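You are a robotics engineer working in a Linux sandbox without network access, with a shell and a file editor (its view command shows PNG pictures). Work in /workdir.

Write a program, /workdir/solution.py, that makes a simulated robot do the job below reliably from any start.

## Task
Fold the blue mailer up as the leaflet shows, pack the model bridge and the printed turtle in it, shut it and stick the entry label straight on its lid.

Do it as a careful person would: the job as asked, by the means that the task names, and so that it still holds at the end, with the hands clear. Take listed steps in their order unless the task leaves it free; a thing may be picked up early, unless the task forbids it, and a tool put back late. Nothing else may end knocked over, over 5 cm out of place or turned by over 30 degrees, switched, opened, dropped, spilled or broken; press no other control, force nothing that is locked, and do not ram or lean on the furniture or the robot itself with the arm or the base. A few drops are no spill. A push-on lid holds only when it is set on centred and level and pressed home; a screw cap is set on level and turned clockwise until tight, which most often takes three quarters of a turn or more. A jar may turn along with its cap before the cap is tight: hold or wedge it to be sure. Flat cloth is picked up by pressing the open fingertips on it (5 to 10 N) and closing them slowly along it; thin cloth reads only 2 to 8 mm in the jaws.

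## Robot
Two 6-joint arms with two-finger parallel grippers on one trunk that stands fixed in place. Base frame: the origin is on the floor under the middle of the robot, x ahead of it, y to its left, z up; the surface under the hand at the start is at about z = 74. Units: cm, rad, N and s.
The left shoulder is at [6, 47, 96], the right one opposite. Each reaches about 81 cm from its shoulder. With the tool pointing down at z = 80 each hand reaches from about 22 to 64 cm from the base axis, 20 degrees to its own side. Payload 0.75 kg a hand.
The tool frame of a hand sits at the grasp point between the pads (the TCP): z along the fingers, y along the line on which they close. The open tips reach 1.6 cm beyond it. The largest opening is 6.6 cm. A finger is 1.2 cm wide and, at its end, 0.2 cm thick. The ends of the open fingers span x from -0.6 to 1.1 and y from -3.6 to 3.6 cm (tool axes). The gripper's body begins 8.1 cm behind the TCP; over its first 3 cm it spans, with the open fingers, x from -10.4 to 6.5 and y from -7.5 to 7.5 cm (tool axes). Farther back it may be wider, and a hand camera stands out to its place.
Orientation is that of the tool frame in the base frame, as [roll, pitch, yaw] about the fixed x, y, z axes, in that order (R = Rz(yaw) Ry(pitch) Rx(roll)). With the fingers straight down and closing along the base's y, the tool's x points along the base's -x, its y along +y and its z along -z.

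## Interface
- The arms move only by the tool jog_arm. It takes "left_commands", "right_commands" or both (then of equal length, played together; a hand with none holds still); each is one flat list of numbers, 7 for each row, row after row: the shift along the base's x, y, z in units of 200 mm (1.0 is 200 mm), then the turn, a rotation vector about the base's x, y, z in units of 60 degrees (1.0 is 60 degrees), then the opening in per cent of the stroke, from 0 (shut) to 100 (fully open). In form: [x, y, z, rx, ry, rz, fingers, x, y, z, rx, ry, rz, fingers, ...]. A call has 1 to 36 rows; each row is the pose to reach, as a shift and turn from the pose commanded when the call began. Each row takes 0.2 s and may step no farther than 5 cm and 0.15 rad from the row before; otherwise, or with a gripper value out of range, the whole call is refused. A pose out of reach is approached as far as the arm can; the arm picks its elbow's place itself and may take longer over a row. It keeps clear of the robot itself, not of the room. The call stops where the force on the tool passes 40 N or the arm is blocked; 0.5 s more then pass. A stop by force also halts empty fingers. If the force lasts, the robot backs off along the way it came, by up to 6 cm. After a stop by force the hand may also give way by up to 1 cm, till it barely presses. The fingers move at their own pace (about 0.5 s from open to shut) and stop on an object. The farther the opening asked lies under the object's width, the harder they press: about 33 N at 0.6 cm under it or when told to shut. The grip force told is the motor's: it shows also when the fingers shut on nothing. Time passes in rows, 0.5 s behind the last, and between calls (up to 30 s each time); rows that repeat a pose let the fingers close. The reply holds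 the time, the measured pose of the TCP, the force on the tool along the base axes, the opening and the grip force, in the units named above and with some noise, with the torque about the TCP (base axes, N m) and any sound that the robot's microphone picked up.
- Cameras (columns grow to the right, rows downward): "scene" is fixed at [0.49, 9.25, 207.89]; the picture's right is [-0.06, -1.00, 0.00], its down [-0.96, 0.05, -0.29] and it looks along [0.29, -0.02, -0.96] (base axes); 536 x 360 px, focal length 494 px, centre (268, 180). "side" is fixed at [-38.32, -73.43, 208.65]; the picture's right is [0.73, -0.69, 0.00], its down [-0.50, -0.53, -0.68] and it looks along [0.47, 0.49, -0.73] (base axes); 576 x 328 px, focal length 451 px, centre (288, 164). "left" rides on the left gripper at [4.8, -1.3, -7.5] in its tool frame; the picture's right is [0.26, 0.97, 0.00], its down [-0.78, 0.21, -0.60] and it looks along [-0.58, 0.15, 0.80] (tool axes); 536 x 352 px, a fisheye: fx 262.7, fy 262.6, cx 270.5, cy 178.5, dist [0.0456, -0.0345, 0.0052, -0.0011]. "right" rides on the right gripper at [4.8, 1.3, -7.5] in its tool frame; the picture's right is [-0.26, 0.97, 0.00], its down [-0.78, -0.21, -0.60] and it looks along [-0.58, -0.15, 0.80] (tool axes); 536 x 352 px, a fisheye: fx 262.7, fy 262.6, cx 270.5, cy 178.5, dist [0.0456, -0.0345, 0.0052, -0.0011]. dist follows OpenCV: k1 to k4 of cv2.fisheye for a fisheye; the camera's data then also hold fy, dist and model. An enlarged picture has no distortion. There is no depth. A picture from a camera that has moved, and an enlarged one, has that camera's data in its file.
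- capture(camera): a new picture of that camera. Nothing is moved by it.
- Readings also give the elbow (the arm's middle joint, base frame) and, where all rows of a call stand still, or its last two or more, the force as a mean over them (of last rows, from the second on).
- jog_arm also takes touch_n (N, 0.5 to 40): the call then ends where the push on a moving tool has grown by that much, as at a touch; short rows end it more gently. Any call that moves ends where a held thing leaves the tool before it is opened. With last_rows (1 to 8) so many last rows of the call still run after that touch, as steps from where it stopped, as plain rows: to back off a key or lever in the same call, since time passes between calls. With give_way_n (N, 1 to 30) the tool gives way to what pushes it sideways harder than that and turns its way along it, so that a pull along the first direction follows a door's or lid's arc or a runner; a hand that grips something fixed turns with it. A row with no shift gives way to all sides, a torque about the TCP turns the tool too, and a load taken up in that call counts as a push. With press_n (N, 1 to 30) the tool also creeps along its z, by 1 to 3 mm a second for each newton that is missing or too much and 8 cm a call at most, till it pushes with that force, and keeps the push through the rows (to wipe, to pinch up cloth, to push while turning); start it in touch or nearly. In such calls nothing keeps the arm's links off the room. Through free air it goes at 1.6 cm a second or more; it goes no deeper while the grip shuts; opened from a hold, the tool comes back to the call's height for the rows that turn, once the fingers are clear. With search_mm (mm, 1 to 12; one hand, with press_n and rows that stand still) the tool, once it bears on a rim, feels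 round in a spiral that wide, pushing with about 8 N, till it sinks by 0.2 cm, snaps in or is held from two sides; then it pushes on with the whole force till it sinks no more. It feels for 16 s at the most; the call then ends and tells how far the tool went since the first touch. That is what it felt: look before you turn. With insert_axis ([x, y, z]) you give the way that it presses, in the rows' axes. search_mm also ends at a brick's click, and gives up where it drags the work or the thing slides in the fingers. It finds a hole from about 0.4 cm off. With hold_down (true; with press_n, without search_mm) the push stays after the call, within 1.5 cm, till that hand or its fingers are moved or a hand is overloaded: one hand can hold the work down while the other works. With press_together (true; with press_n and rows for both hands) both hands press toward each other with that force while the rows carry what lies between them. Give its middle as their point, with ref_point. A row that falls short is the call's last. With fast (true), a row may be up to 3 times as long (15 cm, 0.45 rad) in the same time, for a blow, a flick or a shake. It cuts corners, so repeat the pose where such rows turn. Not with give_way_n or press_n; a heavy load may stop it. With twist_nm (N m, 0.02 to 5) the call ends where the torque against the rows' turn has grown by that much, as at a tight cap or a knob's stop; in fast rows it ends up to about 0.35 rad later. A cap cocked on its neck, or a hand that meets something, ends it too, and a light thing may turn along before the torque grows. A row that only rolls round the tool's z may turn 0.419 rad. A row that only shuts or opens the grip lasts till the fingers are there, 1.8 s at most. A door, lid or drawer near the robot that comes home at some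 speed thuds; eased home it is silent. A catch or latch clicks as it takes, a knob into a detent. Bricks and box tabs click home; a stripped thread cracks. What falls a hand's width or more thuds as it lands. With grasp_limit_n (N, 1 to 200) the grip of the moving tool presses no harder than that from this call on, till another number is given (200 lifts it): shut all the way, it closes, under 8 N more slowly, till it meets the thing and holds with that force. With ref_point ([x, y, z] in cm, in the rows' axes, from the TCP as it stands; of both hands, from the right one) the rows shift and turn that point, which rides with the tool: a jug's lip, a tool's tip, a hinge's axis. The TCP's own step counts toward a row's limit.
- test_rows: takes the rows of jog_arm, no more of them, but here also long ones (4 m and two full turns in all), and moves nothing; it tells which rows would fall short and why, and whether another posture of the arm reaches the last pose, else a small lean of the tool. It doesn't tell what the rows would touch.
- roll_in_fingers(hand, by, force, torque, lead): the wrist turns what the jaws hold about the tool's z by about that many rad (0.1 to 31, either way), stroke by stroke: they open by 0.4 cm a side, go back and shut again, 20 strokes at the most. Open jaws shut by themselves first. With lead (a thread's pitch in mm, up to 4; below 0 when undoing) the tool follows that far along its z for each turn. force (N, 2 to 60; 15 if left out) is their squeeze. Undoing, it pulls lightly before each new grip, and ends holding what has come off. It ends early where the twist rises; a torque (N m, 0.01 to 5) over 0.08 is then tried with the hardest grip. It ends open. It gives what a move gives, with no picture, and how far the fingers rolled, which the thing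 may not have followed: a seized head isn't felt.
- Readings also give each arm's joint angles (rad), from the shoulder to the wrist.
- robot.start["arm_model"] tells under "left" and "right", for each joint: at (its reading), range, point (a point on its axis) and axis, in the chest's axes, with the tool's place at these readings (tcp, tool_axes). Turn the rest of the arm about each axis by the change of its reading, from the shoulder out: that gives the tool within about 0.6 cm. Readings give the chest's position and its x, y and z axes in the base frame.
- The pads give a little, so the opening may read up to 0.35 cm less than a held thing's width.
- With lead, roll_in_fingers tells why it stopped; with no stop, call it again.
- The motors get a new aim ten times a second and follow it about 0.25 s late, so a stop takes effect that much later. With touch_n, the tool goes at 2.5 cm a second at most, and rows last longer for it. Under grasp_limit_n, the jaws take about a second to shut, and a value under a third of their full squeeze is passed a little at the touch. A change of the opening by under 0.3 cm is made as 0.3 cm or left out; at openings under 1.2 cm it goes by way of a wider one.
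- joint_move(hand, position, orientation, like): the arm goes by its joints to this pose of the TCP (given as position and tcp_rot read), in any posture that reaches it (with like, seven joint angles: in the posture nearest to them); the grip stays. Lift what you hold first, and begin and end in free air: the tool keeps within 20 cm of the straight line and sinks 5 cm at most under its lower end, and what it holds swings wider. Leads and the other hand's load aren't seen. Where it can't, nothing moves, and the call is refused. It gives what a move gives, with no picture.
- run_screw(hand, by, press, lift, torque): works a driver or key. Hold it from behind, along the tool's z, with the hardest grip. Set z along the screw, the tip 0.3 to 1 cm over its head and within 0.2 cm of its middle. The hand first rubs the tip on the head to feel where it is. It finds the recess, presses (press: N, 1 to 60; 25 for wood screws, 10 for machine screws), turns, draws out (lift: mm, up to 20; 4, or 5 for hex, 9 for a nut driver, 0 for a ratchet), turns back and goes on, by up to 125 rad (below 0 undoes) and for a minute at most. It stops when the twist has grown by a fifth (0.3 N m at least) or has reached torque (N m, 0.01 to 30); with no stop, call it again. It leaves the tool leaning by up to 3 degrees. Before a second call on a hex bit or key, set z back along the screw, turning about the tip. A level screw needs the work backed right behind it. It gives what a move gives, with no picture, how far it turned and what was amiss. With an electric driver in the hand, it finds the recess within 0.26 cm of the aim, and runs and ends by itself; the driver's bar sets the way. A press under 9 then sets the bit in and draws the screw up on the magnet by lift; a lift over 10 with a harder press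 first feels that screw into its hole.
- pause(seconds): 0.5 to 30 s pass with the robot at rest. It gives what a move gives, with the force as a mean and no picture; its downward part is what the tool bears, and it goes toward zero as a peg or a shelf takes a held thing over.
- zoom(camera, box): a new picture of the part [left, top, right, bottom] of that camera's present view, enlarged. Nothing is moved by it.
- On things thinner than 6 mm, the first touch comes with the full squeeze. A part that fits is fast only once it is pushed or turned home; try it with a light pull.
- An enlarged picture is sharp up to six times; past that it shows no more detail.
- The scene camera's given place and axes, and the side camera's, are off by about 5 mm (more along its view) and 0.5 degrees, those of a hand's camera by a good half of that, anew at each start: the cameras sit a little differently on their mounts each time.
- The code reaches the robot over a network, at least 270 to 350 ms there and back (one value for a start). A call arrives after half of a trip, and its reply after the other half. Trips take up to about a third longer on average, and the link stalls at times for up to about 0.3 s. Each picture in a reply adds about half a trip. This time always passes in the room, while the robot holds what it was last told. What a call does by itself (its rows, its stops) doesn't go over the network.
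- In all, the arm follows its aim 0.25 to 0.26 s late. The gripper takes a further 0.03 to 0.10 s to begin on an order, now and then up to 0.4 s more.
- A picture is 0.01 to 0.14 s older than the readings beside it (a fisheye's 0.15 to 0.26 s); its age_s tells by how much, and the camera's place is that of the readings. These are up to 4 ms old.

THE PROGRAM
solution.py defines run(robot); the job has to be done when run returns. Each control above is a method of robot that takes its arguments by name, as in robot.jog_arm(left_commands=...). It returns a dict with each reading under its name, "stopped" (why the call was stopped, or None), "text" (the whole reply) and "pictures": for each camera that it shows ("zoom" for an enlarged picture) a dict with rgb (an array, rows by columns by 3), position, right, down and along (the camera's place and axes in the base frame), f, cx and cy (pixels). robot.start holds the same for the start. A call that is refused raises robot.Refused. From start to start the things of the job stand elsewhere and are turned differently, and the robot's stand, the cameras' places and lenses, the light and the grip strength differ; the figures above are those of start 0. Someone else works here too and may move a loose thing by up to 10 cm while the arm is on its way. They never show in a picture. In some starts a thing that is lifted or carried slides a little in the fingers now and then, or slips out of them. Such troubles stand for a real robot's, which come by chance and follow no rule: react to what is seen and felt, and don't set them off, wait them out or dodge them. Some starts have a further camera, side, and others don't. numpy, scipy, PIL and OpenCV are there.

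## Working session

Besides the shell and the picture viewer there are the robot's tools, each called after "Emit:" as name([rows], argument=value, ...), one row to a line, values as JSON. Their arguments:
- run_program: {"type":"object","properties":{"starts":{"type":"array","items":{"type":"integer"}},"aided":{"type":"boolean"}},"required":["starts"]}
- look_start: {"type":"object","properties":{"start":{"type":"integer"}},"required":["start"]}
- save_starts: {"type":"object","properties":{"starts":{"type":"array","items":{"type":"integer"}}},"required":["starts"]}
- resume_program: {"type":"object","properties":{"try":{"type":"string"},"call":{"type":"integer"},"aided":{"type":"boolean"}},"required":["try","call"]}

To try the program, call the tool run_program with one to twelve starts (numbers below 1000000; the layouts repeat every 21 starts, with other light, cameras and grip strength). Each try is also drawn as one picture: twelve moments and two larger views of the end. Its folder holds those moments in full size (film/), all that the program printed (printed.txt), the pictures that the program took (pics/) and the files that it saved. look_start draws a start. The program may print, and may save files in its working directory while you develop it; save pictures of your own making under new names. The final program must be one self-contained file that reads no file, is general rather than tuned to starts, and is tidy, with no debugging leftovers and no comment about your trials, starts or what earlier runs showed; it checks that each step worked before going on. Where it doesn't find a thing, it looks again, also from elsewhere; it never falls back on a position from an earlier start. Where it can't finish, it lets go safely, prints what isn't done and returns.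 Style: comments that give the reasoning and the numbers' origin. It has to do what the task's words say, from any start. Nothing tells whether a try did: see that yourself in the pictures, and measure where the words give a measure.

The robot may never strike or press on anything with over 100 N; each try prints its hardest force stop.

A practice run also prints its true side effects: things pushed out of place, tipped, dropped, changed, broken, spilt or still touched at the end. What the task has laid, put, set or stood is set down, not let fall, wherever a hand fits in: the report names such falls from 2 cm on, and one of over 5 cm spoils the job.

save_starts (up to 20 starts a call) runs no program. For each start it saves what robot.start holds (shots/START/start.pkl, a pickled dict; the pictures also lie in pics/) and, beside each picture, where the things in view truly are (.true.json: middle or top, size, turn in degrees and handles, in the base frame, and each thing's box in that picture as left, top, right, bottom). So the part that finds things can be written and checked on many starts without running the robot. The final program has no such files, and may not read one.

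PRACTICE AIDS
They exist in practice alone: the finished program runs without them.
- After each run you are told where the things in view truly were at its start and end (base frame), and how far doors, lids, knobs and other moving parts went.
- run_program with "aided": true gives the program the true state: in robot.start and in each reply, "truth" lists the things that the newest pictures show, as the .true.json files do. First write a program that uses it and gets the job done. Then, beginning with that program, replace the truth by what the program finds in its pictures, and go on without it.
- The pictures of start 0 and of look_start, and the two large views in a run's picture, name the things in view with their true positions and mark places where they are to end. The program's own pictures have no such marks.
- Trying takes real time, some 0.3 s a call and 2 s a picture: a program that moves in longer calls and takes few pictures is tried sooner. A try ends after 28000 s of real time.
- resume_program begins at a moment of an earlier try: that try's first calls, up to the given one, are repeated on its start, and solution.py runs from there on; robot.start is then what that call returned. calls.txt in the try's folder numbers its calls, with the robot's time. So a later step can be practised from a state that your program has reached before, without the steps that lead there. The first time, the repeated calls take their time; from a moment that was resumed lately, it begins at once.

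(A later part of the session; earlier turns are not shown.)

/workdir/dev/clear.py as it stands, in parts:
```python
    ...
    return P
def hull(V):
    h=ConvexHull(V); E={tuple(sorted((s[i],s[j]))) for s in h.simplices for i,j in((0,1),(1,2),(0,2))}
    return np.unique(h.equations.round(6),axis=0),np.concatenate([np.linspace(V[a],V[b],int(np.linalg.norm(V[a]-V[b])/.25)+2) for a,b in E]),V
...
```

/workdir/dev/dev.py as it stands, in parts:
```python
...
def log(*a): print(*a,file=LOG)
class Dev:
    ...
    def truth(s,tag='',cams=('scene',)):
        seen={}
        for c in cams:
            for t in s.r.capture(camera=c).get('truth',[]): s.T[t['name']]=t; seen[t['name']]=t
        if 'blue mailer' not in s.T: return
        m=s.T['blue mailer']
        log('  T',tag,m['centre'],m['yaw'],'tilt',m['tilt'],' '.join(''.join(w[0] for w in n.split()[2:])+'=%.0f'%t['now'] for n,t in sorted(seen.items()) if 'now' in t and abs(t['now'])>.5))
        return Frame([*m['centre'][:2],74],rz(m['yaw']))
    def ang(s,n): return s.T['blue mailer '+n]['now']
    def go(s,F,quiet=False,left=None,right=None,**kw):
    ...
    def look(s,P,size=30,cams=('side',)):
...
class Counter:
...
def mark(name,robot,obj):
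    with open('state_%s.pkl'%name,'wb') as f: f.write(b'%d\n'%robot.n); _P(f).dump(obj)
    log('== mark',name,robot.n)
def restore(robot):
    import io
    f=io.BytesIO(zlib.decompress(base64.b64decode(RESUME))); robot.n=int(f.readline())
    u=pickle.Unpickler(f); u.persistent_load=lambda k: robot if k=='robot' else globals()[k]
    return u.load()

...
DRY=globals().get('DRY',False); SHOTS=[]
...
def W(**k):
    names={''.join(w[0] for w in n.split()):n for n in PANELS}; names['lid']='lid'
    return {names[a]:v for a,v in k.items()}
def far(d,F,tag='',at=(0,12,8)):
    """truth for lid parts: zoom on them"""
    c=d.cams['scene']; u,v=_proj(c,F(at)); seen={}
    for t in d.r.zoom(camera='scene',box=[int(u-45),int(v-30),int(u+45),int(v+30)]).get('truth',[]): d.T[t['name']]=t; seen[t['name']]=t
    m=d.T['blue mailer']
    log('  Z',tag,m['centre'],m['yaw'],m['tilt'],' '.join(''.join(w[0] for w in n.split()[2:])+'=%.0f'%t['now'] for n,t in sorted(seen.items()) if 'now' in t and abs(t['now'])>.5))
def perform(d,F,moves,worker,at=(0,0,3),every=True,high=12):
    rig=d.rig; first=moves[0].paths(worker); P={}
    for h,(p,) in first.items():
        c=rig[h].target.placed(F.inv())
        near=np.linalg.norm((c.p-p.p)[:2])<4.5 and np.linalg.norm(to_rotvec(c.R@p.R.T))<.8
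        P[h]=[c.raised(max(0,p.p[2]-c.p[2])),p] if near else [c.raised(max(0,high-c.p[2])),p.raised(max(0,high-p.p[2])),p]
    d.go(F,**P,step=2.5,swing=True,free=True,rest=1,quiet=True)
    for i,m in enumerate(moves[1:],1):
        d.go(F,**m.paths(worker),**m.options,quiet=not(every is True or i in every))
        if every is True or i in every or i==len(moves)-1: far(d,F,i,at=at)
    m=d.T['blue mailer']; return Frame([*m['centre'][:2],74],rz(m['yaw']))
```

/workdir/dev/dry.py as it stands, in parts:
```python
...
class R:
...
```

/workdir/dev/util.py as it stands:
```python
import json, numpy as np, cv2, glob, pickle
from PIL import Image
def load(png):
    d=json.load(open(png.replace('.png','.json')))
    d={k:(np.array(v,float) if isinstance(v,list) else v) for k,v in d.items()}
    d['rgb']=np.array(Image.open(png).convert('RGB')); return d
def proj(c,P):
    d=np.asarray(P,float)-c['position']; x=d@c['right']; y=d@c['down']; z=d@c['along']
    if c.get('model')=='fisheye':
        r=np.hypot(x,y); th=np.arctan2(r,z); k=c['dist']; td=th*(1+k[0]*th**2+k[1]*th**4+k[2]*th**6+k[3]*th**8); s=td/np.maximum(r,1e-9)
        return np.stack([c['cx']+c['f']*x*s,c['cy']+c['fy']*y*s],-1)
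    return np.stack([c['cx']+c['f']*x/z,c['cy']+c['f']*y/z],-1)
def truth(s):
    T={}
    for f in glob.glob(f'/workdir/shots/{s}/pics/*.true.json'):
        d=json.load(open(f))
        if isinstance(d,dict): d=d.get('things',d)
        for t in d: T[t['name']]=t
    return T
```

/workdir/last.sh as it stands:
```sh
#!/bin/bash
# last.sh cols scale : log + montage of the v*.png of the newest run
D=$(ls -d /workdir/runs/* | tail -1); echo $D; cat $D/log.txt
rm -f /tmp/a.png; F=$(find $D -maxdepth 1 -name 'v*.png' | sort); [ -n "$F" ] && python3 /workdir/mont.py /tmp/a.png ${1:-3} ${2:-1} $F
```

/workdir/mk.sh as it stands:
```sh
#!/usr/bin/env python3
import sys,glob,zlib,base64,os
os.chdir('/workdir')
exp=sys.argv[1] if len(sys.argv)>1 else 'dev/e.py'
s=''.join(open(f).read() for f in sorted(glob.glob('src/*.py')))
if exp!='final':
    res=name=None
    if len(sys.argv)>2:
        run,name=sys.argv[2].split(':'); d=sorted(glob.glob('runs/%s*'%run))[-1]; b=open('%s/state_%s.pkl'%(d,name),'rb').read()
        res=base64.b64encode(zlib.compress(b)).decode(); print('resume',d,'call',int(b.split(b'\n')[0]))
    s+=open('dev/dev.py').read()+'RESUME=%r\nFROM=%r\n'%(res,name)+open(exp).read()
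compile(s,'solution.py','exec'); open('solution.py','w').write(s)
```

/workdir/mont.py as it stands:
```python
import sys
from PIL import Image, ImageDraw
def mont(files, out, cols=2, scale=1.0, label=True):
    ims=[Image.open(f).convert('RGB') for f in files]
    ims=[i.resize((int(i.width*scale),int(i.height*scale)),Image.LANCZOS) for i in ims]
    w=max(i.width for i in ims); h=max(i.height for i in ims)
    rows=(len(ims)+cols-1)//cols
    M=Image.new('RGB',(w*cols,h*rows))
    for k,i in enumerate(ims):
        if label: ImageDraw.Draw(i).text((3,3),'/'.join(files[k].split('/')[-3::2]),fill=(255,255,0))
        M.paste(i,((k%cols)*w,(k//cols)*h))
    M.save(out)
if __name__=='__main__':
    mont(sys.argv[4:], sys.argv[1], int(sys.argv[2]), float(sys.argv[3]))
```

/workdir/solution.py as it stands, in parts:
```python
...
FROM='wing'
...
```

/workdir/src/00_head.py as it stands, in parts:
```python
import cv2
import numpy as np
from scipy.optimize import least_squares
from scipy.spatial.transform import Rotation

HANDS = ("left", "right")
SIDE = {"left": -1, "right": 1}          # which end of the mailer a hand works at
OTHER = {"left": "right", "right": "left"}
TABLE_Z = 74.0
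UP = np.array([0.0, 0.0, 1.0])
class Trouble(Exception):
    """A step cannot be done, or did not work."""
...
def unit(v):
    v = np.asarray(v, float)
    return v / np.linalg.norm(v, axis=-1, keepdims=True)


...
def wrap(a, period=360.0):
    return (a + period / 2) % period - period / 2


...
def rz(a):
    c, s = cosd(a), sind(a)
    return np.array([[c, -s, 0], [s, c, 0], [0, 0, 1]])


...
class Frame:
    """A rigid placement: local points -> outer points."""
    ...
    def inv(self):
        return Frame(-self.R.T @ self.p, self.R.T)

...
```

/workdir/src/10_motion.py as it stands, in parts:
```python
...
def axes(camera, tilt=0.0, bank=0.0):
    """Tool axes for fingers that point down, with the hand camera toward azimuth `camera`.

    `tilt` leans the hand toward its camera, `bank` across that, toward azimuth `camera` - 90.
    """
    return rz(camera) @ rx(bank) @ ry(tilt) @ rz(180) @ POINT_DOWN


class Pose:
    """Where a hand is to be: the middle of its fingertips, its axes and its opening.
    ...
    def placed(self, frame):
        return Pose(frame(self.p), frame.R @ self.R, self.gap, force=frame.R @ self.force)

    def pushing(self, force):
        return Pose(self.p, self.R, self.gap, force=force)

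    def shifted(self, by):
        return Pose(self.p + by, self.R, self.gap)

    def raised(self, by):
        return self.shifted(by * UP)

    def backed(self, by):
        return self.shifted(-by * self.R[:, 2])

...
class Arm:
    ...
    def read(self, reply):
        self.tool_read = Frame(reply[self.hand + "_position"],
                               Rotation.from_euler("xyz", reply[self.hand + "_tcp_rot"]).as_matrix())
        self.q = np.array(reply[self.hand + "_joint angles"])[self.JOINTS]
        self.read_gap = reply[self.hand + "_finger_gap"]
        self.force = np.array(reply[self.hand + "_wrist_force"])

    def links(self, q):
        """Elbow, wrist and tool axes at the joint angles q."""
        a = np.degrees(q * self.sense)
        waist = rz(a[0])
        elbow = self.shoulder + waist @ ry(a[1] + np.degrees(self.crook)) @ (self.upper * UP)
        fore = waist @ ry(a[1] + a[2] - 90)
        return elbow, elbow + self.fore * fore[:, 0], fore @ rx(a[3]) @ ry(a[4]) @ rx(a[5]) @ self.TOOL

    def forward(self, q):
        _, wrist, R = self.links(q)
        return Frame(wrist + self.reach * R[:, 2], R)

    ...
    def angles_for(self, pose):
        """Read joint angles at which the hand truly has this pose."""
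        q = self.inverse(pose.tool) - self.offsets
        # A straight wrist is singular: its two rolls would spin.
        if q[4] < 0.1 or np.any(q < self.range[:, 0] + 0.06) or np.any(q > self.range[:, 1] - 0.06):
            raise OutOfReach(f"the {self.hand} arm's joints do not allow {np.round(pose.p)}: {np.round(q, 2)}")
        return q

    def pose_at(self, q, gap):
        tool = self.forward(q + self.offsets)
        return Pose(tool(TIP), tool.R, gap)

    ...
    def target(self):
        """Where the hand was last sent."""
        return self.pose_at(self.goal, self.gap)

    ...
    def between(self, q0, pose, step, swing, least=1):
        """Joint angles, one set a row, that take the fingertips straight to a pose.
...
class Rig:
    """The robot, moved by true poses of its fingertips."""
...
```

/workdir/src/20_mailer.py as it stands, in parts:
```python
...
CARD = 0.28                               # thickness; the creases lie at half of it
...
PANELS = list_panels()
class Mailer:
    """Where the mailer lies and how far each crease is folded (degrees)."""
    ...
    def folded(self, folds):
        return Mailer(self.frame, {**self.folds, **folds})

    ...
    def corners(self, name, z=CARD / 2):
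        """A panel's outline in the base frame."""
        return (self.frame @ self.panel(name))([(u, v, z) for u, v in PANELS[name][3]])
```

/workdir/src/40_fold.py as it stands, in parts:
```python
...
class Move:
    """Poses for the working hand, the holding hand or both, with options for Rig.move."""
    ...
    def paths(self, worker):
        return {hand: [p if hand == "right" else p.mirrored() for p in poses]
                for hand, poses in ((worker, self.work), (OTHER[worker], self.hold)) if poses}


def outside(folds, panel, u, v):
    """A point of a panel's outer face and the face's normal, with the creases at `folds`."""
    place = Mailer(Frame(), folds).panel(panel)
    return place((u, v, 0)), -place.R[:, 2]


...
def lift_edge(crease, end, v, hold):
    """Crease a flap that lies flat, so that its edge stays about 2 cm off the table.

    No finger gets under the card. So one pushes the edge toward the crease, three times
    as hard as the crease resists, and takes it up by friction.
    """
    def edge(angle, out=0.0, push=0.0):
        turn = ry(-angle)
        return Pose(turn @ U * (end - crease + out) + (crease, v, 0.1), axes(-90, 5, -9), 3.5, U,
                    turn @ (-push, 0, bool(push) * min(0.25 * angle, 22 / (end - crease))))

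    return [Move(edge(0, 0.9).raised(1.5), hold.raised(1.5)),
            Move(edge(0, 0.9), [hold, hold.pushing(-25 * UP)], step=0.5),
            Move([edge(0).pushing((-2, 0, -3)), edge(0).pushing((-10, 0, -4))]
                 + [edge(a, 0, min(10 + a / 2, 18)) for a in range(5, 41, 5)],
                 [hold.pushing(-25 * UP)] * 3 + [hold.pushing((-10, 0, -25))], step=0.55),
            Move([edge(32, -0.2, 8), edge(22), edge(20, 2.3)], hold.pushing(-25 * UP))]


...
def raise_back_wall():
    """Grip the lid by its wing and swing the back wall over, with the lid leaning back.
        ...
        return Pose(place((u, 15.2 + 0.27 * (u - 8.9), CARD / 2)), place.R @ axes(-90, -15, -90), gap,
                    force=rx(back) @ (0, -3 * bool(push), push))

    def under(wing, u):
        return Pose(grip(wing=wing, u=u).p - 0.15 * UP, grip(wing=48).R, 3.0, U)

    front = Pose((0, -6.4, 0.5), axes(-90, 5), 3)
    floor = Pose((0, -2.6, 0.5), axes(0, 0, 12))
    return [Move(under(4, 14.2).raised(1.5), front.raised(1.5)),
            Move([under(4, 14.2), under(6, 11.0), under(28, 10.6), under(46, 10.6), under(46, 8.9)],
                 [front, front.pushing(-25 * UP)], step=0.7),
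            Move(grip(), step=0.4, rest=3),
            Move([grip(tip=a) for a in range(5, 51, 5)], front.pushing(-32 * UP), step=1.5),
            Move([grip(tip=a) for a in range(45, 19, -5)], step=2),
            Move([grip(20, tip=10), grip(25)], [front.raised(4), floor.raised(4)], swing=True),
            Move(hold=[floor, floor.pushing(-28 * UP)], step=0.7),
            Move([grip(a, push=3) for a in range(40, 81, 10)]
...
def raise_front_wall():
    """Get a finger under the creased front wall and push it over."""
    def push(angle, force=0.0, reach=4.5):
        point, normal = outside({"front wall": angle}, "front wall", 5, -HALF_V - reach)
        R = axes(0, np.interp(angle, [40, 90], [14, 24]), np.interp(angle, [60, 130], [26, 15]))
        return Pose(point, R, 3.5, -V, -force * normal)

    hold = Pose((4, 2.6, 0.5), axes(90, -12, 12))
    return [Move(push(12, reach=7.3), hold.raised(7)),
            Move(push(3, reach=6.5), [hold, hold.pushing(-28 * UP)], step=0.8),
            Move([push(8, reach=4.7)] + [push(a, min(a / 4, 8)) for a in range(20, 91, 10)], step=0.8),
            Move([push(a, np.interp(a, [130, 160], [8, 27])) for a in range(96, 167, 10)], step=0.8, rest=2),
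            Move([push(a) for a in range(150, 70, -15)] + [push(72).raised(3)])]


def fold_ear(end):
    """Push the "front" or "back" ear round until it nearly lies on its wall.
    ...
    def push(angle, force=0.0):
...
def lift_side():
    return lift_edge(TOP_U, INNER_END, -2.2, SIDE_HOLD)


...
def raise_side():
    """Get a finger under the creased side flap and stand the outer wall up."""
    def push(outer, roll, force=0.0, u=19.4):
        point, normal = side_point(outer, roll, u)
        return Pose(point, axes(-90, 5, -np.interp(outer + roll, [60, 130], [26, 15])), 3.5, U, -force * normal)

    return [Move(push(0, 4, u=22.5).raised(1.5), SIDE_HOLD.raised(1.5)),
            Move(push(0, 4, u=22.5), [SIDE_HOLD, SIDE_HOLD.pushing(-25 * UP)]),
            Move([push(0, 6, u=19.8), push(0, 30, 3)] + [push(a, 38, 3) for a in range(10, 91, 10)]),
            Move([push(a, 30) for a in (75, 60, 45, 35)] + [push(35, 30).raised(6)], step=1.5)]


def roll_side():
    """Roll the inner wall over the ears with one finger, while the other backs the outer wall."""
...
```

```bash
cd /workdir && sed -i 's/^from scipy.spatial.transform import Rotation/from scipy.spatial import ConvexHull\nfrom scipy.spatial.transform import Rotation/; s/^import cv2/import functools\nimport itertools\n\nimport cv2/' src/00_head.py && cat > src/15_room.py <<'E'
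# ---------------------------------------------------------------- keeping clear

def block(x, y, z):
    return np.array(list(itertools.product(x, y, z)), float)


class Shape:
    """Convex parts, given by their corners."""

    def __init__(self, parts):
        hulls = [ConvexHull(part) for part in parts]
        planes = [np.unique(hull.equations.round(4), axis=0) for hull in hulls]
        self.firsts = np.cumsum([0] + [len(p) for p in planes[:-1]])
        self.planes = np.vstack(planes)
        edges = [hull.points[list(pair)] for hull in hulls
                 for pair in {pair for face in hull.simplices for pair in itertools.combinations(sorted(face), 2)}]
        self.points = np.vstack([np.linspace(a, b, int(np.linalg.norm(a - b) / 1.2) + 2) for a, b in edges])

    def distance(self, points):
        heights = points @ self.planes[:, :3].T + self.planes[:, 3]
        return np.maximum.reduceat(heights, self.firsts, axis=1).min(initial=99.0)

    def gap(self, other, frame):
        """The distance to another shape, which `frame` places."""
        theirs = frame(other.points)
        near = np.all((self.points > theirs.min(0) - 3) & (self.points < theirs.max(0) + 3), axis=1)
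        return min(self.distance(theirs), other.distance(frame.inv()(self.points[near])))


@functools.lru_cache(maxsize=None)
def hand_shape(hand, gap):
    """A hand in its tool frame, from the robot's data sheet and from pictures of it."""
    y = 1.3 * SIDE[hand]
    parts = [block((-3.3, 2.8), (-7.5, 7.5), (-10.3, -7.7)),          # the fingers' rail
             block((3, 6.5), (y - 2, y + 2), (-10.5, -6.8)),          # the hand camera
             block((-11.6, -3), (-2.3, 2.3), (-13.8, -9.2)),          # the bracket opposite
             block((-3.5, 3.5), (-3.5, 3.5), (-23, -10))]             # the wrist
    finger = np.r_[block((-0.35, 0.85), (0, 0.2), [1.6]), block((-3.05, 3.05), (0, 2.9), (-4.5, -7.5))]
    return Shape(parts + [(finger + (0, gap / 2, 0)) * (1, side, 1) for side in (1, -1)])


PLATFORM = block((0, 18.2), (-70, 70), (60, 80.5))    # the robot's own, on which its arms stand


def clearance(arm, q, gap, room):
    """How far a hand and its forearm are from a shape in the base frame."""
    elbow, wrist, _ = arm.links(q + arm.offsets)
    return min(room.gap(hand_shape(arm.hand, round(gap)), arm.forward(q + arm.offsets)),
               room.distance(np.linspace(elbow, wrist, 8)) - 3.5)


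class Traffic:
    """Finds free ways for the hands among the things in the room."""

    def __init__(self, rig, room):
        self.rig, self.room = rig, room

    def between_hands(self, places):
        tools = [self.rig[h].forward(places[h][0] + self.rig[h].offsets) for h in HANDS]
        left, right = (hand_shape(h, round(places[h][1])) for h in HANDS)
        return left.gap(right, tools[0].inv() @ tools[1])

    def is_free(self, places, ways):
        """Whether the hands can take these ways together: with 1.5 cm to spare, or what their ends have."""
        tracks = {}
        for hand, poses in ways.items():
            tracks[hand] = track = [places[hand]]
            for pose in poses:
                path = self.rig[hand].between(track[-1][0], pose, 2.5, True)
                track += zip(path, np.linspace(track[-1][1], pose.gap, len(path) + 1)[1:])

        def gaps(row):
            now = {**places, **{hand: track[min(row, len(track) - 1)] for hand, track in tracks.items()}}
            return np.array([self.between_hands(now)] + [clearance(self.rig[h], *now[h], self.room) for h in tracks])

        rows = max(map(len, tracks.values()))
        needed = np.minimum(1.5, np.minimum(gaps(0), gaps(rows)) - 0.35)
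        return all(np.all(gaps(row) > needed) for row in range(1, rows - 1))

    def way(self, places, hand, goal):
        """Poses that take one hand to its goal while the other stands: straight, over the top or round outside."""
        here = self.rig[hand].pose_at(*places[hand])
        ways = [[goal]]
        for out, height in itertools.product((0, 8, 16), (3, 9, 14, 20, 26)):
            a, b = (p.raised(max(0, TABLE_Z + height - p.p[2])) for p in (here, goal))
            aside = [p.shifted((-0.3 * out, -SIDE[hand] * out, 0)) for p in (a, b) if out]
            ways += [[a, *aside, b, goal], [here.backed(5), *aside, b, goal]]
        for way in ways:
            try:
                if self.is_free(places, {hand: way}):
                    return way
            except OutOfReach:
                continue
        raise Trouble(f"the {hand} hand finds no free way to {np.round(goal.p)}")

    def legs(self, goals):
        """Moves, one after the other, that take the hands to their goals."""
        start = {hand: (self.rig[hand].goal, self.rig[hand].gap) for hand in HANDS}
        orders = list(itertools.permutations(goals.items()))
        orders += [((OTHER[order[0][0]], parked(OTHER[order[0][0]])), *order) for order in orders]
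        for order in orders:
            places, legs = dict(start), []
            try:
                for hand, goal in order:
                    legs.append({hand: self.way(places, hand, goal)})
                    places[hand] = (self.rig[hand].angles_for(goal), goal.gap)
            except Trouble as trouble:
                reason = trouble
                continue
            together = {hand: way for leg in legs for hand, way in leg.items()}
            return [together] if len(legs) == 2 and self.is_free(start, together) else legs
        raise reason


def parked(hand):
    """High up at the hand's own side, where it hides little of the table."""
    return Pose((27, -SIDE[hand] * 50, TABLE_Z + 22), axes(180 + 30 * SIDE[hand]))


E
cat > src/60_job.py <<'E'
# ---------------------------------------------------------------- the job

class Bench:
    """The hands at work on the mailer, among the other things on the table."""

    def __init__(self, robot):
        self.robot = robot
        self.rig = Rig(robot)
        self.mailer = None
        self.things = {}                  # name: corners of what the hands and the mailer keep clear of
        self.table_edge = 0.0             # x of the table's near edge

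    def room(self, *more):
        return Shape([PLATFORM, *self.things.values(), *more])

    def travel(self, goals):
        """Take hands through free air to poses in the base frame."""
        panels = self.mailer.slabs() if self.mailer else []
        for leg in Traffic(self.rig, self.room(*panels)).legs(goals):
            if not self.rig.move(leg, step=2.5, swing=True, rest=1, free=True):
                raise Trouble("a hand was stopped on its way")

    def perform(self, worker, moves):
        frame = self.mailer.frame
        self.travel({hand: poses[0].placed(frame) for hand, poses in moves[0].paths(worker).items()})
        for move in moves[1:]:
            self.rig.move(move.paths(worker), frame, **move.options)

    def fits(self, worker, moves, frame, room):
        """Whether the hands reach all of a fold, clear of the room, with the mailer at `frame`."""
        for move in moves:
            for hand, poses in move.paths(worker).items():
                for pose in poses[::-2] + poses[:1]:
                    try:
                        q = self.rig[hand].angles_for(pose.placed(frame))
                    except OutOfReach:
                        return False
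                    if clearance(self.rig[hand], q, pose.gap, room) < 0.8:
                        return False
        return True

    def drag(self, points, goal):
        """Press the fingertips of both hands on two points of the card and slide it to `goal`."""
        start = self.mailer.frame
        turn = wrap(goal.yaw - start.yaw)
        frames = [Frame(start.p + t * (goal.p - start.p), rz(start.yaw + t * turn))
                  for t in np.linspace(0, 1, int(abs(turn) / 10) + 2)]
        tracks = {hand: [Pose(frame((*points[hand], 0.5)), axes(-90 * SIDE[hand], 20), 1.0) for frame in frames]
                  for hand in HANDS}
        self.travel({hand: track[0].raised(2) for hand, track in tracks.items()})
        self.rig.move({hand: [track[0], track[0].pushing(-14 * UP)] for hand, track in tracks.items()})
        pulls = {hand: [pose.pushing(6 * unit(b.p - a.p + 1e-3 * UP) - 14 * UP)
                        for a, b in zip(track, track[1:]) for pose in (a, b)] for hand, track in tracks.items()}
        self.rig.move(pulls, rest=1)
        self.rig.move({hand: track[-1].raised(2) for hand, track in tracks.items()})


E
cat >> src/20_mailer.py <<'E'
E
python3 - <<'E'
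s=open('/workdir/src/20_mailer.py').read().rstrip()+'''

    def slabs(self):
        return [np.r_[self.corners(name, 0), self.corners(name, CARD)] for name in PANELS]


'''
open('/workdir/src/20_mailer.py','w').write(s)
s=open('/workdir/dev/dev.py').read()
s=s[:s.index('def perform(d,F')]+'''
def watch(job):
    """log every move; look by truth"""
    d=Dev(job.rig); d.at=(0,0,3); d.every=(); d.i=0; d.job=job
    def see(tag='',ats=None):
        F=job.mailer.frame
        for at in ats or [d.at]: far(d,F,tag,at=at,quiet=bool(ats))
        if DRY: return
        m=d.T['blue mailer']; job.mailer=Mailer(Frame([*m['centre'][:2],74],rz(m['yaw'])),{**job.mailer.folds,**{n[12:]:t['now'] for n,t in d.T.items() if 'now' in t}})
        if ats: log('  S',tag,m['centre'],m['yaw'],m['tilt'],' '.join(''.join(w[0] for w in n.split())+'=%.0f'%a for n,a in sorted(job.mailer.folds.items()) if abs(a)>1.5))
    d.see=see; d.all=lambda tag='': see(tag,[(0,14,10),(10,0,3),(-10,0,3)])
    old=Rig.move
    def move(s,paths,frame=None,**k):
        ok=old(s,paths,frame,**k)
        if s.heard.strip(): log('  !!',d.i+1,s.heard[:200]); s.heard=''
        if frame is not None:
            d.i+=1
            if d.i in d.every:
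                F=frame
                log(' | '.join('%s %s err %s F %s g%.1f'%(h[0],np.round(F.inv()(s[h].target.p),1),np.round(F.R.T@(s[h].pose.p-s[h].target.p),1),np.round(F.R.T@s[h].force).astype(int),s[h].read_gap) for h in paths)); far(d,F,d.i,at=d.at)
        return ok
    Rig.move=move
    def do(name,worker,moves,at=(0,0,3),every=(),**after):
        d.at,d.every,d.i=at,every,0; job.perform(worker,moves); d.all(name)
        if DRY: job.mailer=job.mailer.folded(W(**after))
        mark(name,job.robot,job)
    d.do=do
    return d
'''
s=s.replace("def far(d,F,tag='',at=(0,12,8)):","def far(d,F,tag='',at=(0,12,8),quiet=False):").replace("    log('  Z',tag,m['centre']","    if not quiet: log('  Z',tag,m['centre']").replace("if 'now' in t and abs(t['now'])>.5))\n\ndef watch","if 'now' in t and abs(t['now'])>1.5))\n\ndef watch")
open('/workdir/dev/dev.py','w').write(s)
E
cat > dev/e.py <<'E'
def run(robot):
    robot=Counter(robot); job=restore(robot)
    if isinstance(job,Rig):
        rig=job; job=Bench.__new__(Bench); job.robot=robot; job.rig=rig; job.things={'feeder':block((58,72),(-28,-14),(74,81.6))}; job.table_edge=29; job.mailer=Mailer(Frame((36.7,1.5,74),rz(-88)),W(llw=24))
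    d=watch(job); d.all(); A=lambda n: job.mailer.folds[n]
    names='wing back front fe be lift rise roll'.split(); todo=names[names.index(FROM)+1:]
    if 'back' in todo: d.do('back','left',raise_back_wall(),(-3,4,3),(8,),bw=85,lid=-45,fw=16,lbe=-40,rbe=-40)
    if 'front' in todo:
        G=Frame((40,0,74),rz(-90)); job.drag({'left':(-17,0),'right':(17,0)},G); d.all('dragged')
        if DRY: job.mailer.frame=G
        d.do('front','left',raise_front_wall(),(0,-2,3),(2,3),fw=88,lfe=-40,rfe=-40)
        if A('front wall')<60: return
    if 'fe' in todo: d.do('fe','right',fold_ear('front'),(8,0,3),(2,),rfe=90)
    if 'be' in todo: d.do('be','right',fold_ear('back'),(8,0,3),(2,),rbe=90)
    if min(A('right back ear'),A('right front ear'))<70: return
    if 'lift' in todo: d.do('lift','right',lift_side(),(11,0,3),(2,),riw=22)
    if A('right inner wall')+A('right wall top')<12: return
    if 'rise' in todo: d.do('rise','right',raise_side(),(11,0,3),(2,),row=48)
    d.do('roll','right',roll_side(),(11,0,3),(3,4,5),row=90,rwt=90,riw=90)
    d.look(job.mailer.frame((8,0,2)),24,('right',))
E
sed -i 's/^def hull(V):/def hull(V):/' dev/clear.py; ./mk.sh dev/e.py 045:wing && time python3 dev/dry.py 12 36.7 1.5 -88
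```

```text
resume runs/045_start12 call 48
line 754 self.rig.move(move.paths(worker), frame, **move.op | carr-1/dummy 1.1@22/23, fing-1/dummy 1.1@22/23
line 754 self.rig.move(move.paths(worker), frame, **move.op | carr-1/dummy 1.1@0/24, fing-1/dummy 1.1@0/24
line 747 if not self.rig.move(leg, step=2.5, swing=True, re | rail/platform 0.8@16/18
line 754 self.rig.move(move.paths(worker), frame, **move.op | rail/platform 0.8@0/15, dummy/dummy 1.0@8/15
line 754 self.rig.move(move.paths(worker), frame, **move.op | dummy/dummy 0.6@2/12, rail/platform 1.3@0/12
line 754 self.rig.move(move.paths(worker), frame, **move.op | dummy/rail 1.2@14/15
line 754 self.rig.move(move.paths(worker), frame, **move.op | dummy/rail 1.2@0/21
line 754 self.rig.move(move.paths(worker), frame, **move.op | dummy/dummy 0.8@23/24
line 754 self.rig.move(move.paths(worker), frame, **move.op | dummy/dummy 0.8@0/16
dry ok 167 s
real	0m8.118s
user	0m8.093s
sys	0m0.194s
```

Emit:
resume_program(try="045_start12", call=48, aided=true)

```text
start 12: the program crashed; ended at 162 s after 29 calls; force stops 0; side effects: cp box front is still touched; picture: runs/047_start12/film.png
truly, at the start (base frame, cm): blue mailer middle [38.9, 7.0, 74.1], turned -106.0 degrees; model bridge middle [53.2, 34.7, 74.9], turned 105.0 degrees; blue mailer inside top [39.3, 6.9, 74.3], turned -106.0 degrees; printed turtle middle [43.7, 44.1, 74.8], turned 39.0 degrees; entry label middle [61.0, -20.6, 81.5], turned -99.0 degrees; blue mailer left inner wall middle [43.9, 24.3, 74.1], turned to -0.0 degrees (shut 90.0, open 0.0); blue mailer left wall top middle [43.1, 21.3, 74.1], turned to -0.0 degrees (shut 90.0, open 0.0); blue mailer left front ear middle [34.8, 19.1, 74.1], turned to -0.0 degrees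 (shut 90.0, open 0.0); blue mailer right front ear middle [28.9, -1.0, 74.1], turned to -0.0 degrees (shut 90.0, open 0.0); blue mailer left outer wall middle [42.2, 18.2, 74.1], turned to -0.0 degrees (shut 90.0, open 0.0); blue mailer right outer wall middle [35.6, -4.2, 74.1], turned to -0.0 degrees (shut 90.0, open 0.0); blue mailer right wall top middle [34.7, -7.3, 74.1], turned to -0.0 degrees (shut 90.0, open 0.0); blue mailer right inner wall middle [33.9, -10.3, 74.1], turned to -0.0 degrees (shut 90.0, open 0.0); blue mailer front wall middle [31.7, 9.1, 74.1], turned to 0.0 degrees (shut 90.0, open 0.0); blue mailer right back ear middle [43.0, -5.1, 74.1], turned to 0.0 degrees (shut 90.0, open 0.0); blue mailer left back ear middle [48.9, 15.0, 74.1], turned to 0.0 degrees (shut 90.0, open 0.0)
truly, at the end (base frame, cm): blue mailer middle [38.5, -1.0, 74.3], turned -79.0 degrees; model bridge middle [53.2, 34.7, 74.9], turned 105.0 degrees; blue mailer inside top [38.9, -0.9, 74.5], turned -79.0 degrees; printed turtle middle [43.7, 44.1, 74.8], turned 39.0 degrees; entry label middle [61.0, -20.6, 81.5], turned -99.0 degrees; blue mailer left front ear middle [29.4, 7.9, 74.7], turned to 0.2 degrees (shut 90.0, open 0.0); blue mailer right back ear middle [46.6, -9.7, 77.0], turned to -38.7 degrees (shut 90.0, open 0.0); blue mailer front wall middle [31.3, -2.4, 74.8], turned to 14.4 degrees (shut 90.0, open 0.0); blue mailer right lid wing middle [49.2, -8.9, 82.8], turned to 1.3 degrees (shut 90.0, open 0.0); blue mailer back wall middle [43.5, 0.0, 77.4], turned to 79.9 degrees (shut 90.0, open 0.0); blue mailer right outer wall middle [40.8, -12.5, 74.3], turned to 0.0 degrees (shut 90.0, open 0.0); blue mailer lid middle [47.4, 0.7, 82.8],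 turned to -45.8 degrees (shut 90.0, open 0.0); blue mailer left outer wall middle [36.3, 10.5, 74.3], turned to 0.0 degrees (shut 90.0, open 0.0); blue mailer right wall top middle [41.4, -15.6, 74.3], turned to -0.1 degrees (shut 90.0, open 0.0); blue mailer left wall top middle [35.7, 13.6, 74.3], turned to -0.1 degrees (shut 90.0, open 0.0); blue mailer right front ear middle [33.4, -12.7, 74.7], turned to 0.7 degrees (shut 90.0, open 0.0)
truly, parts that move: blue mailer left inner wall turns from 90 (shut) to 0 (open) degrees: -0 at the start, -0 to 0.1 on the way, 0.1 at the end; blue mailer left wall top turns from 90 (shut) to 0 (open) degrees: -0 at the start, -0.1 to -0 on the way, -0.1 at the end; blue mailer left front ear turns from 90 (shut) to 0 (open) degrees: -0 at the start, -0 to 0.2 on the way, 0.2 at the end; blue mailer right front ear turns from 90 (shut) to 0 (open) degrees: -0 at the start, -0 to 0.7 on the way, 0.7 at the end; blue mailer left outer wall turns from 90 (shut) to 0 (open) degrees: -0 at the start, -0 to 1.6 on the way, 0 at the end; blue mailer right outer wall turns from 90 (shut) to 0 (open) degrees: -0 at the start, -0 to 1.5 on the way, 0 at the end; blue mailer right wall top turns from 90 (shut) to 0 (open) degrees: -0 at the start, -0.1 to -0 on the way, -0.1 at the end; blue mailer right inner wall turns from 90 (shut) to 0 (open) degrees: -0 at the start, -0 to 0.1 on the way, 0.1 at the end
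Traceback (most recent call last):
  File "solution.py", line 912, in run
    d.do('front','left',raise_front_wall(),(0,-2,3),(2,3),fw=88,lfe=-40,rfe=-40)
    ~~~~^^^^^^^^^^^^^^^^^^^^^^^^^^^^^^^^^^^^^^^^^^^^^^^^^^^^^^^^^^^^^^^^^^^^^^^^
  File "solution.py", line 895, in do
    d.at,d.every,d.i=at,every,0; job.perform(worker,moves); d.all(name)
                                 ~~~~~~~~~~~^^^^^^^^^^^^^^
  File "solution.py", line 752, in perform
    self.travel({hand: poses[0].placed(frame) for hand, poses in moves[0].paths(worker).items()})
    ~~~~~~~~~~~^^^^^^^^^^^^^^^^^^^^^^^^^^^^^^^^^^^^^^^^^^^^^^^^^^^^^^^^^^^^^^^^^^^^^^^^^^^^^^^^^^
  File "solution.py", line 748, in travel
    raise Trouble("a hand was stopped on its way")
<run_path>.Trouble: a hand was stopped on its way
```

```bash
cd /workdir && ./last.sh 3 1
```

```text
/workdir/runs/047_start12
  S  [36.7, 1.5, 74.2] -88.0 0 llw=24
l [-8.8  0.9  5.8] err [ 0.2 -0.1  0.3] F [ 2  5 23] g0.2
  Z 8 [36.4, 1.6, 74.1] -87.0 0 bw=161 fw=15 lbe=-77 llw=16 l=-99 rbe=-75 rlw=4
  S back [36.3, 1.7, 74.1] -86.0 0 bw=83 fw=15 lbe=-40 llw=24 l=-45 rbe=-39 rlw=4
== mark back 69
  S dragged [39.4, -0.3, 74.2] -89.0 0 bw=83 fw=15 lbe=-40 llw=24 l=-45 rbe=-39
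  !! 1 left hand out of reach, approached as far as the arm can: row 15 (row 15: the arm would meet the robot's body; short by 0.4 cm and 0.017 rad)
```

```bash
cd /workdir && ls runs/047_start12/film | tail -4; tail -5 runs/047_start12/calls.txt | cut -c1-200; python3 mont.py /tmp/a.png 2 1 $(ls runs/047_start12/film/* | tail -2)
```

```text
08_134s.png
09_144s.png
10_162s.png
11_162s.png
73 156.5 s jog_arm
74 156.8 s zoom
75 157.3 s zoom
76 157.8 s zoom
77 161.9 s jog_arm
```

View /tmp/a.png

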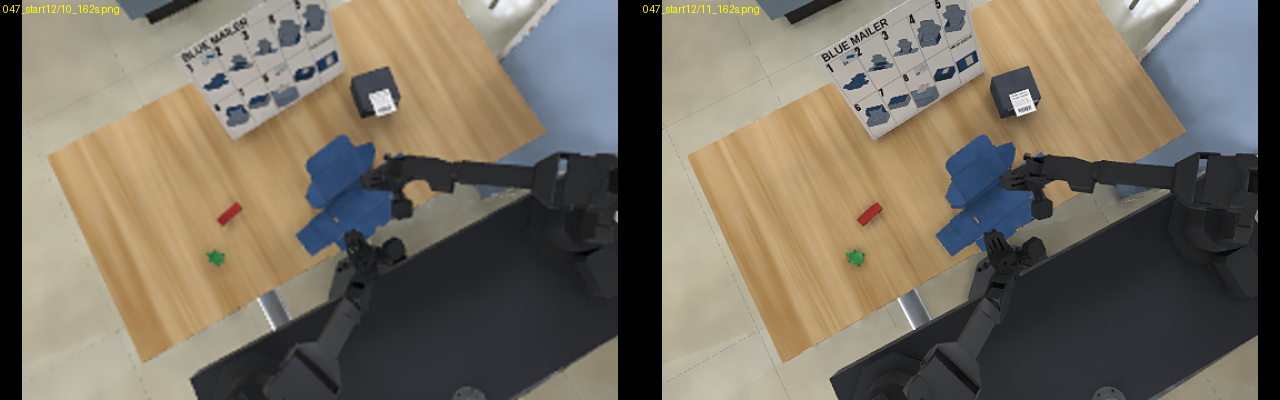

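```bash
cd /workdir
python3 - <<'E'
s=open('src/15_room.py').read()
s=s.replace('''    def __init__(self, rig, room):
        self.rig, self.room = rig, room''','''    def __init__(self, rig, shapes):
        self.rig, self.shapes = rig, shapes''')
s=s.replace("return np.array([self.between_hands(now)] + [clearance(self.rig[h], *now[h], self.room) for h in tracks])","return np.array([self.between_hands(now)] + [clearance(self.rig[hand], *now[hand], shape)\n                                                         for hand in tracks for shape in self.shapes])")
open('src/15_room.py','w').write(s)
s=open('src/60_job.py').read()
s=s.replace('''    def room(self, *more):
        return Shape([PLATFORM, *self.things.values(), *more])''','''    def room(self):
        return Shape([PLATFORM, *self.things.values()])''')
s=s.replace('''        panels = self.mailer.slabs() if self.mailer else []
        for leg in Traffic(self.rig, self.room(*panels)).legs(goals):''','''        shapes = [self.room()] + ([Shape(self.mailer.slabs())] if self.mailer else [])
        for leg in Traffic(self.rig, shapes).legs(goals):''')
open('src/60_job.py','w').write(s)
s=open('src/40_fold.py').read()
s=s.replace('''    return [Move(push(12, reach=7.3), hold.raised(7)),
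            Move(push(3, reach=6.5), [hold''','''    return [Move(push(3, reach=6.5).raised(4), hold.raised(7)),
            Move(push(3, reach=6.5), [hold''').replace("[60, 130], [26, 15]))\n        return Pose(point, R, 3.5, -V","[60, 130], [22, 15]))\n        return Pose(point, R, 3.5, -V")
s=s.replace("Move(edge(0, 0.9).raised(1.5), hold.raised(1.5))","Move(edge(0, 0.9).raised(2.2), hold.raised(2))").replace("SIDE_HOLD.raised(1.5)","SIDE_HOLD.raised(2)").replace("push(0, 4, u=22.5).raised(1.5)","push(0, 4, u=22.5).raised(3)").replace("under(4, 14.2).raised(1.5), front.raised(1.5)","under(4, 14.2).raised(2.5), front.raised(2)")
open('src/40_fold.py','w').write(s)
E
sed -i 's/G=Frame((40,0,74)/G=Frame((41,0,74)/' dev/e.py; ./mk.sh dev/e.py 047:back && python3 dev/dry.py 12 36.7 1.5 -88 | cut -d'|' -f2 | tr '\n' ' '
```

```text
resume runs/047_start12 call 69
 dummy/dummy 0.6@17/18  dummy/dummy 0.3@6/15  dummy/dummy 0.6@0/12  dummy/rail 1.2@12/13  dummy/rail 1.2@0/21  dummy/dummy 0.8@23/24  dummy/dummy 0.8@0/16 dry ok 112 s 
```

```bash
cd /workdir && sed -i 's/hold = Pose((4, 2.6, 0.5), axes(90, -12, 12))/hold = Pose((4, 2.6, 0.5), axes(90, -8, 20))/' src/40_fold.py; ./mk.sh dev/e.py 047:back && python3 dev/dry.py 12 36.7 1.5 -88 | cut -d'|' -f2 | tr '\n' ' '
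```

```text
resume runs/047_start12 call 69
 dummy/dummy 0.8@23/24  dummy/dummy 0.8@0/16 dry ok 112 s 
```

Emit:
resume_program(try="047_start12", call=69, aided=true)

```text
start 12: the program ran to its end; ended at 228 s after 40 calls; force stops 1, the hardest at 40 N; side effects: cp box is still touched; cp box left dust is still touched; picture: runs/048_start12/film.png
truly, at the start (base frame, cm): blue mailer middle [38.9, 7.0, 74.1], turned -106.0 degrees; model bridge middle [53.2, 34.7, 74.9], turned 105.0 degrees; blue mailer inside top [39.3, 6.9, 74.3], turned -106.0 degrees; printed turtle middle [43.7, 44.1, 74.8], turned 39.0 degrees; entry label middle [61.0, -20.6, 81.5], turned -99.0 degrees; blue mailer left inner wall middle [43.9, 24.3, 74.1], turned to -0.0 degrees (shut 90.0, open 0.0); blue mailer left wall top middle [43.1, 21.3, 74.1], turned to -0.0 degrees (shut 90.0, open 0.0); blue mailer left front ear middle [34.8, 19.1, 74.1], turned to -0.0 degrees (shut 90.0, open 0.0); blue mailer right front ear middle [28.9, -1.0, 74.1], turned to -0.0 degrees (shut 90.0, open 0.0); blue mailer left outer wall middle [42.2, 18.2, 74.1], turned to -0.0 degrees (shut 90.0, open 0.0); blue mailer right outer wall middle [35.6, -4.2, 74.1], turned to -0.0 degrees (shut 90.0, open 0.0); blue mailer right wall top middle [34.7, -7.3, 74.1], turned to -0.0 degrees (shut 90.0, open 0.0); blue mailer right inner wall middle [33.9, -10.3, 74.1], turned to -0.0 degrees (shut 90.0, open 0.0); blue mailer front wall middle [31.7, 9.1, 74.1], turned to 0.0 degrees (shut 90.0, open 0.0); blue mailer right back ear middle [43.0, -5.1, 74.1], turned to 0.0 degrees (shut 90.0, open 0.0); blue mailer left back ear middle [48.9, 15.0, 74.1], turned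 to 0.0 degrees (shut 90.0, open 0.0)
truly, at the end (base frame, cm): blue mailer middle [41.5, 0.9, 74.1], turned -89.0 degrees; model bridge middle [53.2, 34.7, 74.9], turned 105.0 degrees; blue mailer inside top [41.9, 0.9, 74.3], turned -89.0 degrees; printed turtle middle [43.7, 44.1, 74.8], turned 39.0 degrees; entry label middle [61.0, -20.6, 81.5], turned -99.0 degrees; blue mailer left outer wall middle [41.3, 12.6, 74.2], turned to 0.0 degrees (shut 90.0, open 0.0); blue mailer left back ear middle [47.7, 11.1, 76.5], turned to -34.3 degrees (shut 90.0, open 0.0); blue mailer back wall middle [46.8, 1.0, 76.9], turned to 77.5 degrees (shut 90.0, open 0.0); blue mailer left front ear middle [35.8, 11.2, 76.7], turned to -6.8 degrees (shut 90.0, open 0.0); blue mailer front wall middle [36.2, 0.8, 76.9], turned to 76.9 degrees (shut 90.0, open 0.0); blue mailer left wall top middle [41.2, 15.7, 74.2], turned to -0.1 degrees (shut 90.0, open 0.0); blue mailer right back ear middle [46.0, -9.3, 77.0], turned to 31.4 degrees (shut 90.0, open 0.0); blue mailer right lid wing middle [51.8, -8.7, 81.2], turned to -0.5 degrees (shut 90.0, open 0.0); blue mailer right front ear middle [36.6, -9.7, 76.8], turned to 3.5 degrees (shut 90.0, open 0.0); blue mailer left lid wing middle [51.3, 10.8, 81.5], turned to 8.0 degrees (shut 90.0, open 0.0); blue mailer right wall top middle [41.8, -14.0, 74.2], turned to -0.1 degrees (shut 90.0, open 0.0)
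truly, parts that move: blue mailer left inner wall turns from 90 (shut) to 0 (open) degrees: -0 at the start, -0 to 0.1 on the way, 0.1 at the end; blue mailer left wall top turns from 90 (shut) to 0 (open) degrees: -0 at the start, -0.1 to -0 on the way, -0.1 at the end; blue mailer left front ear turns from 90 (shut) to 0 (open) degrees: -0 at the start, -21 to 0.2 on the way, -6.8 at the end; blue mailer right front ear turns from 90 (shut) to 0 (open) degrees: -0 at the start, -21 to 3.5 on the way, 3.5 at the end; blue mailer left outer wall turns from 90 (shut) to 0 (open) degrees: -0 at the start, -0 to 1.6 on the way, 0 at the end; blue mailer right outer wall turns from 90 (shut) to 0 (open) degrees: -0 at the start, -0 to 1.5 on the way, 0.2 at the end; blue mailer right wall top turns from 90 (shut) to 0 (open) degrees: -0 at the start, -0.1 to -0 on the way, -0.1 at the end; blue mailer right inner wall turns from 90 (shut) to 0 (open) degrees: -0 at the start, -0 to 0.1 on the way, 0.1 at the end
```

```bash
cd /workdir && ./last.sh 3 1
```

```text
/workdir/runs/048_start12
  S  [36.3, 1.7, 74.1] -86.0 0 bw=83 fw=15 lbe=-40 llw=24 l=-45 rbe=-39 rlw=4
  S dragged [40.2, -0.4, 74.2] -89.0 0 bw=83 fw=15 lbe=-40 llw=24 l=-45 rbe=-39
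l [-5.  -3.1  5.2] err [-0.6  0.9  0.1] F [-4 -6  2] g3.7
  Z 2 [41.0, -0.1, 74.1] -93.0 0 bw=79 fw=85 lbe=-40 l=-46 rbe=-39
  !! 3 stopped in row 13 (left hand): the force on the tool passed its limit at 40 N (the readings are from after the stop); the commanded pose is now the measured one
l [-5.5  1.4  3.2] err [0. 0. 0.] F [-4 -4  6] g3.6
  Z 3 [41.1, -0.1, 74.1] -94.0 0 bw=79 fw=144 lbe=-40 lfe=-21 l=-46 rbe=-39 rfe=-21
  S front [41.4, -0.1, 74.1] -96.0 0 bw=79 fw=77 lbe=-40 lfe=-7 llw=24 l=-46 rbe=-39 rfe=-7
== mark front 91
r [ 5.9 -4.3  2.2] err [-1.   0.9  2.9] F [ 6 -3  2] g1.5
  Z 2 [41.6, -0.2, 74.1] -95.0 0 bw=79 fw=77 lbe=-39 lfe=-7 llw=24 rbe=-39 rfe=4
  S fe [41.6, -0.2, 74.1] -95.0 0 bw=79 fw=77 lbe=-39 lfe=-7 llw=24 l=-47 rbe=-39 rfe=4
== mark fe 101
r [5.6 3.3 1.6] err [-0.   1.2  2.4] F [ 5 -2  2] g0.0
  Z 2 [41.5, 0.9, 74.1] -89.0 0 bw=78 fw=77 lbe=-34 lfe=-7 rbe=31 rfe=4
  S be [41.5, 0.9, 74.1] -89.0 0 bw=78 fw=77 lbe=-34 lfe=-7 llw=8 l=-47 rbe=31 rfe=4
== mark be 109
```

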